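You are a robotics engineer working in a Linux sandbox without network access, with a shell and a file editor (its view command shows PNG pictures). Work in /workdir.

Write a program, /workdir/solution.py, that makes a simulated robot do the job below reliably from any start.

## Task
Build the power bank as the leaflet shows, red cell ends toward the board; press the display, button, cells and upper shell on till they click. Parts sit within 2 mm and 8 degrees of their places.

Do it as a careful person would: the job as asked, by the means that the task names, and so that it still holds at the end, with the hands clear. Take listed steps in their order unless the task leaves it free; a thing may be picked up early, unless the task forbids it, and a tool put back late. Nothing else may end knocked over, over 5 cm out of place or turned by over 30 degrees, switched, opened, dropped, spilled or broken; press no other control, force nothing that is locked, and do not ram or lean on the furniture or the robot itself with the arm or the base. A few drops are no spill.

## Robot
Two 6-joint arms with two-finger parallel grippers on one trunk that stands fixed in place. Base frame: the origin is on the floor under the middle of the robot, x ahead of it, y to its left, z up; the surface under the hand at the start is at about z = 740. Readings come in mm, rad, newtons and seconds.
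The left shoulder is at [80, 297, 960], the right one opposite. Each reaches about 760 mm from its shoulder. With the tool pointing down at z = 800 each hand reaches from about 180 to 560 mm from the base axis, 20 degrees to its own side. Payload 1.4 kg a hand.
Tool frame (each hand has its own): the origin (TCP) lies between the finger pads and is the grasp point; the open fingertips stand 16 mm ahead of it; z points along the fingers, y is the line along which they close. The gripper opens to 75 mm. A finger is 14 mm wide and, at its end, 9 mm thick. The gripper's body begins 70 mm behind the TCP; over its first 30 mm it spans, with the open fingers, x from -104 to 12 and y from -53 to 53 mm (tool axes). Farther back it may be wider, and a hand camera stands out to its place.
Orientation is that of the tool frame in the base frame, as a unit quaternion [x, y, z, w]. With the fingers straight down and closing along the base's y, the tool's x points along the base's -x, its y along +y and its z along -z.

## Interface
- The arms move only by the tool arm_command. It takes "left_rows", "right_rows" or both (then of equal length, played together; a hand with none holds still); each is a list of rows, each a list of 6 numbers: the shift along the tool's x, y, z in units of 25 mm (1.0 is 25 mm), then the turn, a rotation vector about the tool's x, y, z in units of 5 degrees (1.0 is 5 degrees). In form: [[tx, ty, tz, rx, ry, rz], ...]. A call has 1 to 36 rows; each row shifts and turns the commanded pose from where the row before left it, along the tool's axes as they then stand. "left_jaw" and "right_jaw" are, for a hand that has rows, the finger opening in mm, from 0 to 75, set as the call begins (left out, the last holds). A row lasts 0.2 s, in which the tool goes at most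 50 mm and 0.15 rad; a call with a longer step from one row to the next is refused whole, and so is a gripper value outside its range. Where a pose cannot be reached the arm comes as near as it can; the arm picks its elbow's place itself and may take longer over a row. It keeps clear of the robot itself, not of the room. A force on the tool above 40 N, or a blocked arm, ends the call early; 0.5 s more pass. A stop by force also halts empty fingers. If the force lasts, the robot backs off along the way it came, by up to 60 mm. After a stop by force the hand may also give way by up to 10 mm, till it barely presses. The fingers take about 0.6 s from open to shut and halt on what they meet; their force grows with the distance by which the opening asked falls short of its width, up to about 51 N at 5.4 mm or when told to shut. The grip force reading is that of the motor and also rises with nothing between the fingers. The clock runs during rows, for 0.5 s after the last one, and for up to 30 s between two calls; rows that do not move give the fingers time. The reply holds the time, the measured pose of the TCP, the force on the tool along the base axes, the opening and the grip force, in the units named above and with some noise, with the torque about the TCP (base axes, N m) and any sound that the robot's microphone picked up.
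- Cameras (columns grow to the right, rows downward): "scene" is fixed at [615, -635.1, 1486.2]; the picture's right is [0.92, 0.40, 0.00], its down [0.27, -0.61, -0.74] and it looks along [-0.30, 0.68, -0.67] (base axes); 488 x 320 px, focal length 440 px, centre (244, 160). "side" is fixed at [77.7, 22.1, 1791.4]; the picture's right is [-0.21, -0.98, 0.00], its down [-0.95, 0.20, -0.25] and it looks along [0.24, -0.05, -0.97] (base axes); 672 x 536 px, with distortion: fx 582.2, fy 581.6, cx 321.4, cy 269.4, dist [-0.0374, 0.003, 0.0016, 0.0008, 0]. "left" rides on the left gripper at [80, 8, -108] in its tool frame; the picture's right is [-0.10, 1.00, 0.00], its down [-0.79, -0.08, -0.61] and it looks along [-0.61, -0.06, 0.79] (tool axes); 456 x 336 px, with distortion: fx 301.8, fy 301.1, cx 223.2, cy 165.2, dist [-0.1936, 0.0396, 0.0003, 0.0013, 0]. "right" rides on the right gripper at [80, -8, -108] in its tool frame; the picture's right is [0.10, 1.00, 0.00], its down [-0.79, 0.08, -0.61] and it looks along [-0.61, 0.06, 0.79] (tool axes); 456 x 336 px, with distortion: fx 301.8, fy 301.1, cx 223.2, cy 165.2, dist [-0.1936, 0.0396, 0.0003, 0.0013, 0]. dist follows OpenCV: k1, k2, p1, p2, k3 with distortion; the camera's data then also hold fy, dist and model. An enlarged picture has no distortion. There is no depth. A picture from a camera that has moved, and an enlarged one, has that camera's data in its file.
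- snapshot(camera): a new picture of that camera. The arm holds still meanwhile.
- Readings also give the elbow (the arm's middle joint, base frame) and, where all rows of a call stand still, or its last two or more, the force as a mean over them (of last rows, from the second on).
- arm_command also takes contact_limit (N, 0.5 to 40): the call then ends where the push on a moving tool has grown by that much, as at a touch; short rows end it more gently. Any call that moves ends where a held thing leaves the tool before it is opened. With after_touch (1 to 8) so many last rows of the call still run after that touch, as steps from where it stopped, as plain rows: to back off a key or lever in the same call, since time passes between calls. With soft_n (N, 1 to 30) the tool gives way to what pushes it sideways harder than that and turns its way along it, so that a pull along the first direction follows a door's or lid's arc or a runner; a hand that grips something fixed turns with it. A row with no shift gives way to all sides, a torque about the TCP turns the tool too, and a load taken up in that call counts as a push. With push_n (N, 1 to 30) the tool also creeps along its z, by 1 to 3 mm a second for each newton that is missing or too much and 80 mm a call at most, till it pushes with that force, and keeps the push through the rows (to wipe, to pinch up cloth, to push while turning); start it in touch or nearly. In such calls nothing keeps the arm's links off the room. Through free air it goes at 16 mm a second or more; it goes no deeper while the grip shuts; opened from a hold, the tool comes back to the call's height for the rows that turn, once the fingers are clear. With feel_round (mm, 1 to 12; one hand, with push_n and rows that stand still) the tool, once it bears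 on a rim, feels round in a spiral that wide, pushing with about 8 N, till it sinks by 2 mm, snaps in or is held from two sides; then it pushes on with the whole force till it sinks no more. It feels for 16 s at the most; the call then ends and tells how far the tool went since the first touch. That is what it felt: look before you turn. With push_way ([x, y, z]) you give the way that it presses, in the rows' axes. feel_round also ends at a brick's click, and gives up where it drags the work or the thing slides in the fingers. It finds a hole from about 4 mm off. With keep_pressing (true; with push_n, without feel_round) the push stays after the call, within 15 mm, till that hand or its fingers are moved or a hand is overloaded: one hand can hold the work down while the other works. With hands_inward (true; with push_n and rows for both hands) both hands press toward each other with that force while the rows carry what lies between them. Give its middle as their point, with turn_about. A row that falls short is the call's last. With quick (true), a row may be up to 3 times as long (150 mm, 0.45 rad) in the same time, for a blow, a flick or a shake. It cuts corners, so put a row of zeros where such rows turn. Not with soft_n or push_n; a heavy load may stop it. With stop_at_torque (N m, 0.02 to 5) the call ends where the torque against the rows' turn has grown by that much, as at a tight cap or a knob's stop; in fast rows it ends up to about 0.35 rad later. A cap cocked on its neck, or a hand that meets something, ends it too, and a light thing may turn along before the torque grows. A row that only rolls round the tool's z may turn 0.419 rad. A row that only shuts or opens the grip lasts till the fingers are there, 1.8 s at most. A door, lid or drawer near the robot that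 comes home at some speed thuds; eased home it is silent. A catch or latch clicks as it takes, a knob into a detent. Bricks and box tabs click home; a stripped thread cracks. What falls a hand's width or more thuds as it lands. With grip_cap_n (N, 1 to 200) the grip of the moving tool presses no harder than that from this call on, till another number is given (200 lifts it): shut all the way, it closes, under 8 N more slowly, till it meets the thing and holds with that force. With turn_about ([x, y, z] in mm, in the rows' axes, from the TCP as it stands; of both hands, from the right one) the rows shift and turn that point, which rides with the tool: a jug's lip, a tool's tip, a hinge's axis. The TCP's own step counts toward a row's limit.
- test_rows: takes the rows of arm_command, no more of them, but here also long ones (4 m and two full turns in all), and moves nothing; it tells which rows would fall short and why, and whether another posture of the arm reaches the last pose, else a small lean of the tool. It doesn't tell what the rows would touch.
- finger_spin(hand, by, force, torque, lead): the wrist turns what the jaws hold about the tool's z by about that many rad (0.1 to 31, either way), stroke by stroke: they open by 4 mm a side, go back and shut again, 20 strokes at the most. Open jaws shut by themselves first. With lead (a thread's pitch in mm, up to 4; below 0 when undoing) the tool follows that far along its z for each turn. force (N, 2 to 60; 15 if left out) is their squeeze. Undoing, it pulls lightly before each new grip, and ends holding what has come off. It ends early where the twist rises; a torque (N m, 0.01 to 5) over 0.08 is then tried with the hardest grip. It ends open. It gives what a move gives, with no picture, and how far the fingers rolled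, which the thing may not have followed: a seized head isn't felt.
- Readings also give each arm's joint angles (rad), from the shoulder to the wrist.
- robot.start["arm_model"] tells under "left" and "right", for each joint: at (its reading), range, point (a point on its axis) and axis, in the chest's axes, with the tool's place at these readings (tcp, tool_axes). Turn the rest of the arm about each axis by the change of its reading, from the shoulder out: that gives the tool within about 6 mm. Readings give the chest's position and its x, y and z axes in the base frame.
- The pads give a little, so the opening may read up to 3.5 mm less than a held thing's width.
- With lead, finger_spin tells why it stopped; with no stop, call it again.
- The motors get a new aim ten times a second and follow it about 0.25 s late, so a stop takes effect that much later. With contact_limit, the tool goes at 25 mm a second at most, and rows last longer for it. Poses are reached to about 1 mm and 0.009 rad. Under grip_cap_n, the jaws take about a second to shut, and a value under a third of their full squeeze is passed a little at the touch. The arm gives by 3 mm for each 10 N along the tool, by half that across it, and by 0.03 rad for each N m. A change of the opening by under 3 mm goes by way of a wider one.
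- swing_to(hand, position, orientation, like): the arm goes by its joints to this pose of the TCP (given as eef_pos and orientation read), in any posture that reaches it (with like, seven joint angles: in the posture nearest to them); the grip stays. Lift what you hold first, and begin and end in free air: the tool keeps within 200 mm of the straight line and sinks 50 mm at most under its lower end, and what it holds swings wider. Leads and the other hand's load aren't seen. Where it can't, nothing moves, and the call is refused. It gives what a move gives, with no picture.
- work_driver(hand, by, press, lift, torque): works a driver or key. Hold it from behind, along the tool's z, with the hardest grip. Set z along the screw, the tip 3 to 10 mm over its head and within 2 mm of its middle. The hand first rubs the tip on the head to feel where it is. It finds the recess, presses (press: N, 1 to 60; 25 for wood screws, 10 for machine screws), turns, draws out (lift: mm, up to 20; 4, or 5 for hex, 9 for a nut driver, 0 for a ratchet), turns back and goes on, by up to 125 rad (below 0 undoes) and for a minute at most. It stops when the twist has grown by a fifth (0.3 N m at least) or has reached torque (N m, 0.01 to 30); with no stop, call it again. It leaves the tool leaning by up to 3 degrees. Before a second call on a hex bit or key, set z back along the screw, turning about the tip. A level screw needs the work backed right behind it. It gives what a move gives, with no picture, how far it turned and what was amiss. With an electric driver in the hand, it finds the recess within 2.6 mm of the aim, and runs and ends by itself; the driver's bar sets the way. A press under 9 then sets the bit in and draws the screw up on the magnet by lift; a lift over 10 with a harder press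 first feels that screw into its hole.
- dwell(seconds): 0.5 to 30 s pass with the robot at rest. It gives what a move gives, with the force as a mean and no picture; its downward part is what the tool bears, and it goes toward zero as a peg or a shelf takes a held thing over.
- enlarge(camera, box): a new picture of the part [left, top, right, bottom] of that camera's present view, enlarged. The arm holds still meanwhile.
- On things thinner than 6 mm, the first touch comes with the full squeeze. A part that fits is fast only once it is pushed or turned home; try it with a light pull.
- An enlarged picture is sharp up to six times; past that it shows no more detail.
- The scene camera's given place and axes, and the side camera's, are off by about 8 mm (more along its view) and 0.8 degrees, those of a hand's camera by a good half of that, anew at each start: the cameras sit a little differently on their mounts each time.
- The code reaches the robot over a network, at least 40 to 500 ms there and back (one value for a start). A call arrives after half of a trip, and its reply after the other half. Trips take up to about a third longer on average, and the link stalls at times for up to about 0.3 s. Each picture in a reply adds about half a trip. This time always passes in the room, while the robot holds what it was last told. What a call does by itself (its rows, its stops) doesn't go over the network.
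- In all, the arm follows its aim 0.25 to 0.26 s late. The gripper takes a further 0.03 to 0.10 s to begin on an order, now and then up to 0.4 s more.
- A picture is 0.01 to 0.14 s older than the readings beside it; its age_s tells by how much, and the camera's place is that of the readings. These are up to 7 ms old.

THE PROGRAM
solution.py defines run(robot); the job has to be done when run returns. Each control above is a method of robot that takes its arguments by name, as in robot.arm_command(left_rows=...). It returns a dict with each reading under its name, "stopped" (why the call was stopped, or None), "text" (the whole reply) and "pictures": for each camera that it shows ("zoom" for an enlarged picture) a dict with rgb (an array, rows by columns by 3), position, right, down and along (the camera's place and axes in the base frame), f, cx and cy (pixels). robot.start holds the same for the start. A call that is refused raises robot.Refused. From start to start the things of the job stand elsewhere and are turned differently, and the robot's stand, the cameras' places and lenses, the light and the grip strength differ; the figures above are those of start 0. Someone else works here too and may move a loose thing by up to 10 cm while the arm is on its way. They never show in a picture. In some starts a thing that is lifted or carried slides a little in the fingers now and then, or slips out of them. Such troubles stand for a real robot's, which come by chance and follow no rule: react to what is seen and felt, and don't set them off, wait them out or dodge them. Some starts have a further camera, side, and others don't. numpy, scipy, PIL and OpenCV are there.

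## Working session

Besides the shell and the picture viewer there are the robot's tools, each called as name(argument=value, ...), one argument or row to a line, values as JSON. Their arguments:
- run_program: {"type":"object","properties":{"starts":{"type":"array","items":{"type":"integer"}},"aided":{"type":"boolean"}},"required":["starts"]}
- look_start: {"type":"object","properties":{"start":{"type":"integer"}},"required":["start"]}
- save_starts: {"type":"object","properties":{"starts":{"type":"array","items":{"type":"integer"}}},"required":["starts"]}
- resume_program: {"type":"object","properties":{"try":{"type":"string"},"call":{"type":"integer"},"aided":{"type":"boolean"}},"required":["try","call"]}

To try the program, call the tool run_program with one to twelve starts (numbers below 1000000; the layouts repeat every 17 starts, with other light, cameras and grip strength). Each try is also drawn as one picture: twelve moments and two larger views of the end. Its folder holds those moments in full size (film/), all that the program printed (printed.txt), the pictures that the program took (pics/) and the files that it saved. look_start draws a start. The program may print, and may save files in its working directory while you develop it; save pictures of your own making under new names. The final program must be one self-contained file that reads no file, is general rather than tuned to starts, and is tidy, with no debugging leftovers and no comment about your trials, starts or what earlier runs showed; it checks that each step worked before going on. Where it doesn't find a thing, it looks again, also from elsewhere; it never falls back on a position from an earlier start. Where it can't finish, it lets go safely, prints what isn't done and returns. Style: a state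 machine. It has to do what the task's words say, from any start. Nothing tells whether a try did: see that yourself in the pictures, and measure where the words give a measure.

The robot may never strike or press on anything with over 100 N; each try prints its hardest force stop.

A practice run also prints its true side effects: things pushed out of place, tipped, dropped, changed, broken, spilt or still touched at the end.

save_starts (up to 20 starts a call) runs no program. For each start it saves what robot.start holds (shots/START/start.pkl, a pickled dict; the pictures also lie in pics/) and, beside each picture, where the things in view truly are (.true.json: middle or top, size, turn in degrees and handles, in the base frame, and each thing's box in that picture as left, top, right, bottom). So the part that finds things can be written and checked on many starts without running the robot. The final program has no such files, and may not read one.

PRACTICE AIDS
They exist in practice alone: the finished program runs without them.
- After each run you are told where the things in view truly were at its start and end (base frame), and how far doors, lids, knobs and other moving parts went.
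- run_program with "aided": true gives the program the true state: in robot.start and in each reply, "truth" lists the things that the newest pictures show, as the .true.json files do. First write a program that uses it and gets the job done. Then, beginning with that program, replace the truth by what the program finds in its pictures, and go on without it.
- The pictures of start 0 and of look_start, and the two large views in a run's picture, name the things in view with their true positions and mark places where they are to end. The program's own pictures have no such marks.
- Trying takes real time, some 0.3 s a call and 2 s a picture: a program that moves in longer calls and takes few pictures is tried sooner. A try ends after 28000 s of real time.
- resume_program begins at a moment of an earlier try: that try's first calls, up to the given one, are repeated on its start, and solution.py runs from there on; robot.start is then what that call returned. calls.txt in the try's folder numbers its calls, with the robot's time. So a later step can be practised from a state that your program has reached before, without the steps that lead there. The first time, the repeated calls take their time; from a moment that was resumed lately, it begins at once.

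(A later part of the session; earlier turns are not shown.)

run_program(
  starts=[712,713,714,715,716],
  aided=false,
)

```text
start 712: the program ran to its end; ended at 1566 s after 681 calls; force stops 0; side effects: none; picture: runs/055_start712/film.png
truly, at the start (base frame, mm): white lower shell middle [491.0, 150.0, 747.0], turned 85.0 degrees; black contact bar middle [704.0, -41.0, 750.0], turned -45.0 degrees; yellow torch module middle [489.0, 2.0, 748.0], turned -134.0 degrees; green charger board middle [606.0, 48.0, 747.0], turned -80.0 degrees; blue charge display middle [595.0, 142.0, 750.0], turned 130.0 degrees; red button cap middle [639.0, 110.0, 751.0], turned -109.0 degrees; purple cell middle [547.0, 432.0, 749.0], turned -97.0 degrees; purple cell middle [503.0, -78.0, 749.0], turned -13.0 degrees; purple cell middle [393.0, 276.0, 749.0], turned 41.0 degrees; purple cell middle [409.0, 191.0, 749.0], turned 74.0 degrees; grey upper shell middle [412.0, 424.0, 748.0], turned 118.0 degrees; red test lead middle [470.0, -310.0, 743.0]; red banana plug middle [579.0, -342.0, 745.0], turned -90.0 degrees; black banana plug middle [580.0, -408.0, 745.0], turned -90.0 degrees; red banana plug middle [579.0, -278.0, 745.0], turned -90.0 degrees
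truly, at the end (base frame, mm): white lower shell middle [494.0, 150.0, 747.0], turned 85.0 degrees; black contact bar middle [494.0, 140.0, 750.0], turned -95.0 degrees; yellow torch module middle [487.0, 64.0, 751.0], turned 85.0 degrees; green charger board middle [501.0, 225.0, 749.0], turned 85.0 degrees; blue charge display middle [507.0, 217.0, 754.0], turned 85.0 degrees; red button cap middle [487.0, 219.0, 757.0], turned -171.0 degrees; purple cell middle [507.0, 175.0, 752.0], turned 85.0 degrees; purple cell middle [485.0, 177.0, 752.0], turned 85.0 degrees; purple cell middle [502.0, 104.0, 752.0], turned 85.0 degrees; purple cell middle [479.0, 106.0, 752.0], turned 85.0 degrees; grey upper shell middle [494.0, 150.0, 755.0], turned 85.0 degrees
The power bank is built.

start 713: the program ran to its end; ended at 1480 s after 768 calls; force stops 13, the hardest at 40 N; side effects: none; picture: runs/055_start713/film.png
truly, at the start (base frame, mm): white lower shell middle [275.0, -23.0, 747.0], turned -101.0 degrees; black contact bar middle [421.0, -160.0, 742.0], turned 79.0 degrees; yellow torch module middle [203.0, 141.0, 748.0], turned 102.0 degrees; green charger board middle [533.0, 82.0, 744.0], turned -164.0 degrees; blue charge display middle [494.0, 185.0, 749.0], turned -108.0 degrees; red button cap middle [249.0, 158.0, 748.0], turned -49.0 degrees; purple cell middle [462.0, 87.0, 752.0], turned 79.0 degrees; purple cell middle [305.0, -156.0, 749.0], turned -165.0 degrees; purple cell middle [273.0, 145.0, 749.0], turned 107.0 degrees; purple cell middle [484.0, -199.0, 749.0], turned 2.0 degrees; grey upper shell middle [301.0, 327.0, 748.0], turned 44.0 degrees; red banana plug middle [379.0, -328.0, 745.0], turned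 -90.0 degrees; red test lead middle [270.0, -360.0, 743.0]; red banana plug middle [379.0, -392.0, 745.0], turned -90.0 degrees; leaflet middle [682.0, 43.0, 873.0], turned -91.0 degrees
truly, at the end (base frame, mm): white lower shell middle [267.0, -23.0, 747.0], turned -99.0 degrees; black contact bar middle [268.0, -13.0, 750.0], turned 81.0 degrees; yellow torch module middle [280.0, 62.0, 751.0], turned -99.0 degrees; green charger board middle [255.0, -98.0, 749.0], turned -99.0 degrees; blue charge display middle [249.0, -90.0, 754.0], turned -96.0 degrees; red button cap middle [269.0, -93.0, 757.0], turned 37.0 degrees; purple cell middle [252.0, -47.0, 752.0], turned -99.0 degrees; purple cell middle [263.0, 23.0, 752.0], turned -99.0 degrees; purple cell middle [285.0, 20.0, 752.0], turned -99.0 degrees; purple cell middle [274.0, -51.0, 752.0], turned -99.0 degrees; grey upper shell middle [248.0, 395.0, 748.0], turned 57.0 degrees
e is now the measured one
Interrupted: the left arm was stopped: stopped in row 2 (left hand): the force on the tool passed its limit at 40 N (the readings are from after the stop); the commanded pose is now the measured one
Interrupted: the left arm was stopped: stopped in row 2 (left hand): the force on the tool passed its limit at 40 N (the readings are from after the stop); the commanded pose is now the measured one
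Interrupted: the left arm was stopped: stopped in row 2 (left hand): the force on the tool passed its limit at 40 N (the readings are from after the stop); the commanded pose is now the measured one
Interrupted: the left arm was stopped: stopped in row 11 (left hand): the force on the tool passed its limit at 40 N (the readings are from after the stop); the commanded pose is now the measured one
Interrupted: the left arm was stopped: stopped in row 2 (left hand): the force on the tool passed its limit at 40 N (the readings are from after the stop); the commanded pose is now the measured one
Interrupted: the left arm was stopped: stopped in row 3 (left hand): the force on the tool passed its limit at 40 N (the readings are from after the stop); the commanded pose is now the measured one
Interrupted: the left arm was stopped: stopped in row 3 (left hand): the force on the tool passed its limit at 40 N (the readings are from after the stop); the commanded pose is now the measured one
Interrupted: the left arm was stopped: stopped in row 3 (left hand): the force on the tool passed its limit at 40 N (the readings are from after the stop); the commanded pose is now the measured one
Interrupted: the left arm was stopped: stopped in row 2 (left hand): the force on the tool passed its limit at 40 N (the readings are from after the stop); the commanded pose is now the measured one
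Interrupted: the left arm was stopped: stopped in row 11 (left hand): the force on the tool passed its limit at 40 N (the readings are from after the stop); the commanded pose is now the measured one
Interrupted: the left arm was stopped: stopped in row 2 (left hand): the force on the tool passed its limit at 40 N (the readings are from after the stop); the commanded pose is now the measured one
Interrupted: the left arm was stopped: stopped in row 2 (left hand): the force on the tool passed its limit at 40 N (the readings are from after the stop); the commanded pose is now the measured one
Not done, as the arms are stopped again and again. Still to be fitted: upper shell.

start 714: the program ran to its end; ended at 1902 s after 850 calls; force stops 1, the hardest at 40 N; side effects: none; picture: runs/055_start714/film.png
truly, at the start (base frame, mm): white lower shell middle [291.0, -83.0, 747.0], turned -114.0 degrees; black contact bar middle [553.0, 36.0, 744.0], turned 0.0 degrees; yellow torch module middle [435.0, 43.0, 751.0], turned 63.0 degrees; green charger board middle [380.0, 233.0, 746.0], turned -154.0 degrees; blue charge display middle [491.0, -74.0, 750.0], turned 47.0 degrees; red button cap middle [223.0, 167.0, 748.0], turned -58.0 degrees; purple cell middle [290.0, 221.0, 749.0], turned 165.0 degrees; purple cell middle [381.0, 158.0, 751.0], turned -175.0 degrees; purple cell middle [511.0, 203.0, 752.0], turned -150.0 degrees; purple cell middle [272.0, 325.0, 749.0], turned -97.0 degrees; grey upper shell middle [329.0, 409.0, 748.0], turned -6.0 degrees; red test lead middle [320.0, -360.0, 743.0]; red banana plug middle [430.0, -392.0, 745.0], turned -90.0 degrees; black banana plug middle [430.0, -458.0, 745.0], turned -90.0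 degrees; red banana plug middle [430.0, -328.0, 745.0], turned -90.0 degrees
truly, at the end (base frame, mm): white lower shell middle [285.0, -76.0, 747.0], turned -116.0 degrees; black contact bar middle [289.0, -67.0, 750.0], turned -116.0 degrees; yellow torch module middle [323.0, 1.0, 751.0], turned -115.0 degrees; green charger board middle [252.0, -144.0, 749.0], turned -115.0 degrees; blue charge display middle [249.0, -134.0, 754.0], turned 65.0 degrees; red button cap middle [267.0, -143.0, 757.0], turned -142.0 degrees; purple cell middle [284.0, -105.0, 752.0], turned -116.0 degrees; purple cell middle [315.0, -40.0, 752.0], turned -116.0 degrees; purple cell middle [264.0, -95.0, 752.0], turned -115.0 degrees; purple cell middle [295.0, -30.0, 752.0], turned -116.0 degrees; grey upper shell middle [285.0, -76.0, 755.0], turned -116.0 degrees; red test lead middle [320.0, -360.0, 743.0]; red banana plug middle [430.0, -328.0, 745.0], turned -90.0 degrees; red banana plug middle [430.0, -392.0, 745.0], turned -90.0 degrees
Interrupted: the left arm was stopped: stopped in row 1 (left hand): the force on the tool passed its limit at 40 N (the readings are from after the stop); the commanded pose is now the measured one
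The power bank is built.

start 715: the program ran to its end; ended at 1964 s after 924 calls; force stops 0; side effects: none; picture: runs/055_start715/film.png
truly, at the start (base frame, mm): white lower shell middle [349.0, -147.0, 747.0], turned -82.0 degrees; black contact bar middle [502.0, 121.0, 751.0], turned -130.0 degrees; yellow torch module middle [544.0, 15.0, 751.0], turned -92.0 degrees; green charger board middle [604.0, -37.0, 746.0], turned -24.0 degrees; blue charge display middle [598.0, 15.0, 749.0], turned 51.0 degrees; red button cap middle [548.0, 122.0, 751.0], turned -168.0 degrees; purple cell middle [369.0, 188.0, 749.0], turned -71.0 degrees; purple cell middle [382.0, 55.0, 749.0], turned -103.0 degrees; purple cell middle [422.0, 192.0, 749.0], turned -91.0 degrees; purple cell middle [314.0, 126.0, 749.0], turned -104.0 degrees; grey upper shell middle [417.0, 357.0, 748.0], turned 21.0 degrees; red test lead middle [370.0, -410.0, 743.0]; red banana plug middle [479.0, -378.0, 745.0], turned -90.0 degrees; red banana plug middle [479.0, -442.0, 745.0], turned -90.0 degrees
truly, at the end (base frame, mm): white lower shell middle [348.0, -146.0, 747.0], turned -82.0 degrees; black contact bar middle [347.0, -137.0, 750.0], turned -81.0 degrees; yellow torch module middle [336.0, -61.0, 751.0], turned -82.0 degrees; green charger board middle [359.0, -222.0, 749.0], turned -81.0 degrees; blue charge display middle [351.0, -216.0, 754.0], turned -81.0 degrees; red button cap middle [371.0, -213.0, 757.0], turned 23.0 degrees; purple cell middle [363.0, -171.0, 752.0], turned -82.0 degrees; purple cell middle [353.0, -100.0, 752.0], turned -81.0 degrees; purple cell middle [341.0, -174.0, 752.0], turned -82.0 degrees; purple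 cell middle [331.0, -103.0, 752.0], turned -82.0 degrees; grey upper shell middle [348.0, -146.0, 755.0], turned -82.0 degrees; red test lead middle [370.0, -410.0, 743.0]
Interrupted: the left arm was stopped: stopped in row 7 (left hand): the held thing left the tool; the commanded pose is now the measured one
Interrupted: the right arm was stopped: stopped in row 9 (right hand): the held thing left the tool; the commanded pose is now the measured one
The power bank is built.

start 716: the program ran to its end; ended at 1468 s after 670 calls; force stops 0; side effects: none; picture: runs/055_start716/film.png
truly, at the start (base frame, mm): white lower shell middle [315.0, 25.0, 747.0], turned -90.0 degrees; black contact bar middle [371.0, -212.0, 748.0], turned -145.0 degrees; yellow torch module middle [345.0, -143.0, 748.0], turned 169.0 degrees; green charger board middle [487.0, -149.0, 747.0], turned 102.0 degrees; blue charge display middle [509.0, 67.0, 750.0], turned -28.0 degrees; red button cap middle [574.0, -142.0, 748.0], turned 50.0 degrees; purple cell middle [388.0, 109.0, 752.0], turned 2.0 degrees; purple cell middle [486.0, -68.0, 752.0], turned -109.0 degrees; purple cell middle [361.0, -18.0, 749.0], turned -110.0 degrees; purple cell middle [264.0, -138.0, 749.0], turned -56.0 degrees; grey upper shell middle [284.0, 285.0, 748.0], turned -68.0 degrees; red test lead middle [320.0, -410.0, 743.0]; red banana plug middle [430.0, -442.0, 745.0], turned -90.0 degrees; red banana plug middle [430.0, -378.0, 745.0], turned -90.0 degrees; black banana plug middle [430.0, -508.0, 745.0], turned -90.0 degrees
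truly, at the end (base frame, mm): white lower shell middle [313.0, 28.0, 747.0], turned -91.0 degrees; black contact bar middle [313.0, 38.0, 750.0], turned -91.0 degrees; yellow torch module middle [313.0, 113.0, 751.0], turned -91.0 degrees; green charger board middle [311.0, -48.0, 749.0], turned -91.0 degrees; blue charge display middle [304.0, -41.0, 754.0], turned -91.0 degrees; red button cap middle [324.0, -41.0, 757.0], turned 148.0 degrees; purple cell middle [302.0, 73.0, 752.0], turned -91.0 degrees; purple cell middle [324.0, 73.0, 752.0], turned -91.0 degrees; purple cell middle [324.0, 1.0, 752.0], turned -91.0 degrees; purple cell middle [301.0, 2.0, 752.0], turned -91.0 degrees; grey upper shell middle [313.0, 28.0, 755.0], turned -91.0 degrees; red test lead middle [320.0, -410.0, 743.0]; red banana plug middle [430.0, -378.0, 745.0], turned -90.0 degrees
The power bank is built.
```

View /workdir/runs/055_start713/film.png

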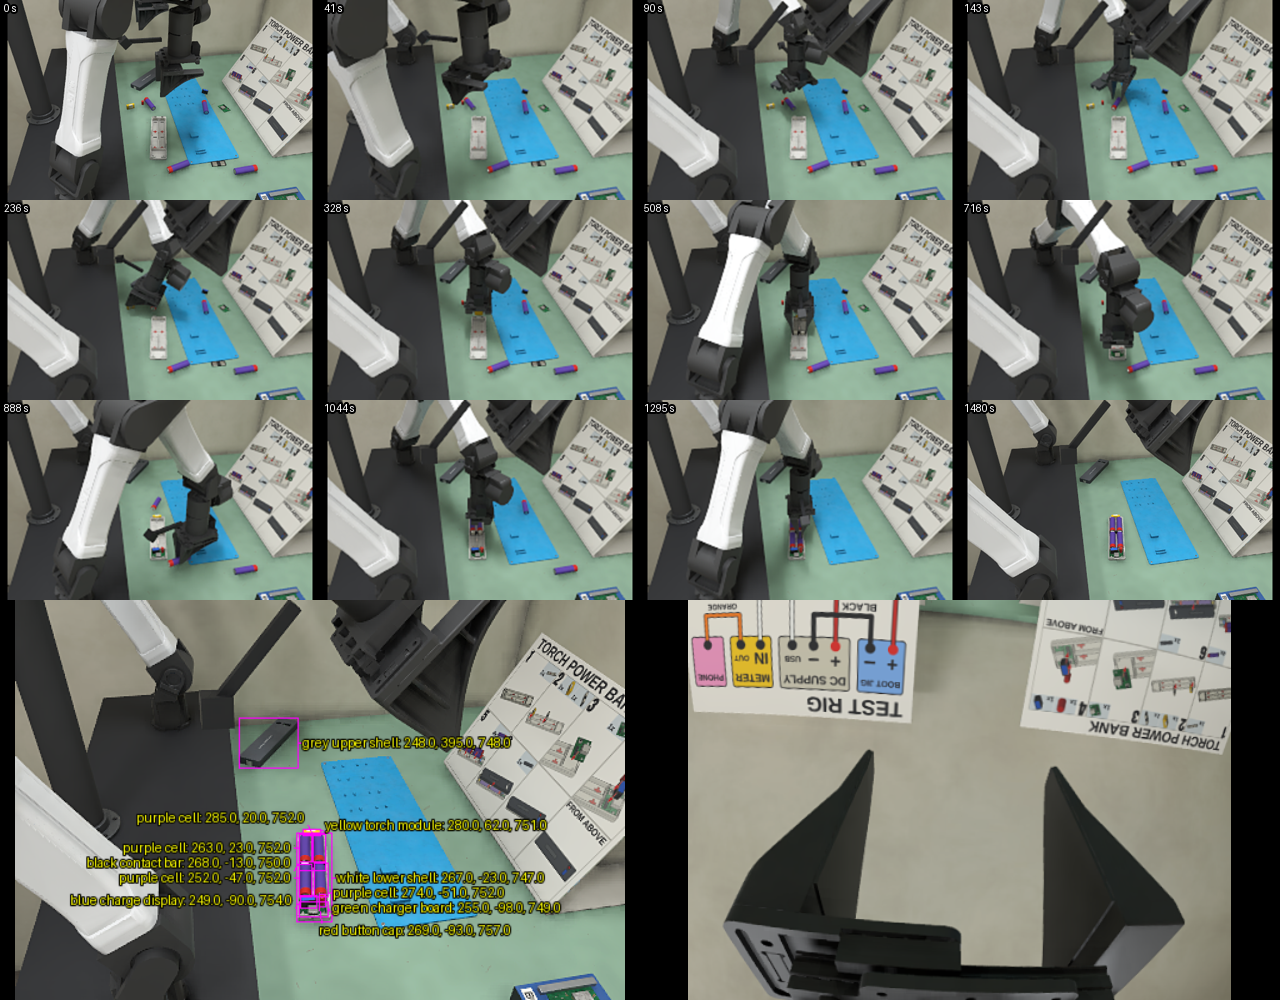

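```bash
cd /workdir; ls runs/055_start713; cat runs/055_start713/printed.txt | cut -c1-200; grep -n -i "force\|stop" runs/055_start713/calls.txt | cut -c1-260 | head -40; tail -130 runs/055_start713/calls.txt | cut -c1-200 | head -70; ls src
```

```text
calls.txt
film
film.png
pics
printed.txt
solution.py
Interrupted: the left arm was stopped: stopped in row 2 (left hand): the force on the tool passed its limit at 40 N (the readings are from after the stop); the commanded pose is now the measured one
Interrupted: the left arm was stopped: stopped in row 2 (left hand): the force on the tool passed its limit at 40 N (the readings are from after the stop); the commanded pose is now the measured one
Interrupted: the left arm was stopped: stopped in row 2 (left hand): the force on the tool passed its limit at 40 N (the readings are from after the stop); the commanded pose is now the measured one
Interrupted: the left arm was stopped: stopped in row 2 (left hand): the force on the tool passed its limit at 40 N (the readings are from after the stop); the commanded pose is now the measured one
Interrupted: the left arm was stopped: stopped in row 11 (left hand): the force on the tool passed its limit at 40 N (the readings are from after the stop); the commanded pose is now the measured one
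Interrupted: the left arm was stopped: stopped in row 2 (left hand): the force on the tool passed its limit at 40 N (the readings are from after the stop); the commanded pose is now the measured one
Interrupted: the left arm was stopped: stopped in row 3 (left hand): the force on the tool passed its limit at 40 N (the readings are from after the stop); the commanded pose is now the measured one
Interrupted: the left arm was stopped: stopped in row 3 (left hand): the force on the tool passed its limit at 40 N (the readings are from after the stop); the commanded pose is now the measured one
Interrupted: the left arm was stopped: stopped in row 3 (left hand): the force on the tool passed its limit at 40 N (the readings are from after the stop); the commanded pose is now the measured one
Interrupted: the left arm was stopped: stopped in row 2 (left hand): the force on the tool passed its limit at 40 N (the readings are from after the stop); the commanded pose is now the measured one
Interrupted: the left arm was stopped: stopped in row 11 (left hand): the force on the tool passed its limit at 40 N (the readings are from after the stop); the commanded pose is now the measured one
Interrupted: the left arm was stopped: stopped in row 2 (left hand): the force on the tool passed its limit at 40 N (the readings are from after the stop); the commanded pose is now the measured one
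Interrupted: the left arm was stopped: stopped in row 2 (left hand): the force on the tool passed its limit at 40 N (the readings are from after the stop); the commanded pose is now the measured one
Not done, as the arms are stopped again and again. Still to be fitted: upper shell.
639 1266.6 s enlarge
640 1267.5 s arm_command
641 1270.3 s arm_command
642 1271.4 s arm_command
643 1271.5 s enlarge
644 1273.9 s arm_command
645 1280.1 s arm_command
646 1286.3 s arm_command
647 1292.5 s arm_command
648 1294.6 s arm_command
649 1296.2 s arm_command
650 1297.2 s arm_command
651 1298.1 s arm_command
652 1299.1 s arm_command
653 1301.6 s arm_command
654 1302.8 s arm_command
655 1302.8 s enlarge
656 1303.5 s test_rows
657 1309.0 s arm_command
658 1309.8 s swing_to
659 1309.9 s test_rows
660 1314.2 s arm_command
661 1315.0 s swing_to
662 1316.0 s arm_command
663 1316.0 s enlarge
664 1316.3 s enlarge
665 1316.5 s enlarge
666 1316.9 s test_rows
667 1321.2 s arm_command
668 1322.0 s swing_to
669 1322.0 s enlarge
670 1324.9 s test_rows
671 1332.6 s arm_command
672 1334.2 s arm_command
673 1334.9 s swing_to
674 1335.0 s enlarge
675 1336.2 s arm_command
676 1337.8 s arm_command
677 1338.5 s swing_to
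678 1341.3 s test_rows
679 1343.8 s arm_command
680 1344.6 s swing_to
681 1344.7 s enlarge
682 1351.2 s arm_command
683 1351.2 s enlarge
684 1357.6 s arm_command
685 1357.6 s enlarge
686 1364.0 s arm_command
687 1364.0 s enlarge
688 1366.7 s test_rows
689 1369.5 s arm_command
690 1370.2 s swing_to
691 1370.3 s enlarge
692 1371.5 s arm_command
693 1373.1 s arm_command
694 1373.8 s swing_to
695 1376.0 s test_rows
696 1378.6 s arm_command
697 1379.3 s swing_to
698 1379.4 s enlarge
699 1380.7 s arm_command
700 1382.2 s arm_command
701 1383.9 s swing_to
702 1385.9 s test_rows
703 1388.6 s arm_command
704 1389.4 s swing_to
705 1389.4 s enlarge
706 1390.7 s arm_command
707 1392.2 s arm_command
708 1393.0 s swing_to
10_geom.py
20_shapes.py
22_models.py
23_kinds.py
25_palette.py
30_vision.py
40_belief.py
50_arm.py
60_world.py
65_search.py
70_room.py
80_plan.py
90_job.py
```

```bash
cd /workdir; ls runs/055_start713/pics | tail -70 | grep png | tr '\n' ' '; ls runs/055_start713/film; tail -62 runs/055_start713/calls.txt | tr '\n' ';'; echo; grep -n -i "wall" src/*.py
```

```text
646_zoom.png 648_zoom.png 651_zoom.png 657_zoom.png 661_zoom.png 669_zoom.png 674_zoom.png 676_zoom.png 678_zoom.png 685_zoom.png 690_zoom.png 692_zoom.png 694_zoom.png 697_zoom.png 701_zoom.png 714_zoom.png 722_zoom.png 723_zoom.png 724_zoom.png 728_zoom.png 733_zoom.png 740_zoom.png 742_zoom.png 744_zoom.png 747_zoom.png 751_zoom.png 758_zoom.png 765_zoom.png 776_zoom.png 783_zoom.png 790_zoom.png 797_zoom.png 805_zoom.png 816_zoom.png 823_zoom.png 00_0s.png
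01_41s.png
02_90s.png
03_143s.png
04_236s.png
05_328s.png
06_508s.png
07_716s.png
08_888s.png
09_1044s.png
10_1295s.png
11_1480s.png
707 1392.2 s arm_command;708 1393.0 s swing_to;709 1395.5 s test_rows;710 1398.1 s arm_command;711 1399.7 s arm_command;712 1400.4 s swing_to;713 1402.5 s test_rows;714 1405.0 s arm_command;715 1405.8 s swing_to;716 1405.9 s enlarge;717 1407.2 s arm_command;718 1408.8 s arm_command;719 1409.6 s swing_to;720 1412.3 s test_rows;721 1415.0 s arm_command;722 1415.8 s swing_to;723 1415.9 s enlarge;724 1417.4 s arm_command;725 1418.9 s arm_command;726 1419.7 s swing_to;727 1422.5 s test_rows;728 1425.3 s arm_command;729 1426.1 s swing_to;730 1426.1 s enlarge;731 1427.6 s arm_command;732 1429.2 s arm_command;733 1429.9 s swing_to;734 1432.2 s test_rows;735 1434.9 s arm_command;736 1435.7 s swing_to;737 1435.7 s enlarge;738 1437.2 s arm_command;739 1438.7 s arm_command;740 1439.5 s swing_to;741 1442.0 s test_rows;742 1444.8 s arm_command;743 1445.5 s swing_to;744 1445.6 s enlarge;745 1446.9 s arm_command;746 1448.5 s arm_command;747 1449.2 s swing_to;748 1451.3 s test_rows;749 1453.9 s arm_command;750 1455.5 s arm_command;751 1456.2 s swing_to;752 1458.0 s test_rows;753 1460.6 s arm_command;754 1461.4 s swing_to;755 1461.4 s enlarge;756 1462.8 s arm_command;757 1464.4 s arm_command;758 1465.2 s swing_to;759 1468.0 s test_rows;760 1470.8 s arm_command;761 1471.5 s swing_to;762 1471.6 s enlarge;763 1472.9 s arm_command;764 1474.5 s arm_command;765 1475.2 s swing_to;766 1475.3 s test_rows;767 1479.1 s arm_command;768 1479.8 s swing_to;
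src/22_models.py:5:def wall(solid, axis, sign, inner):
src/22_models.py:20:        solids += [wall(rim, 1, s, inside), wall(rim, 0, s, 90.4),
src/22_models.py:26:        solids += [wall(skin, 1, s, inside + 1), wall(skin, 0, s, 91.4)]
src/65_search.py:24:        # The floor, a wall or a sheet may have the part's colour, but they are too wide to be the part.
```

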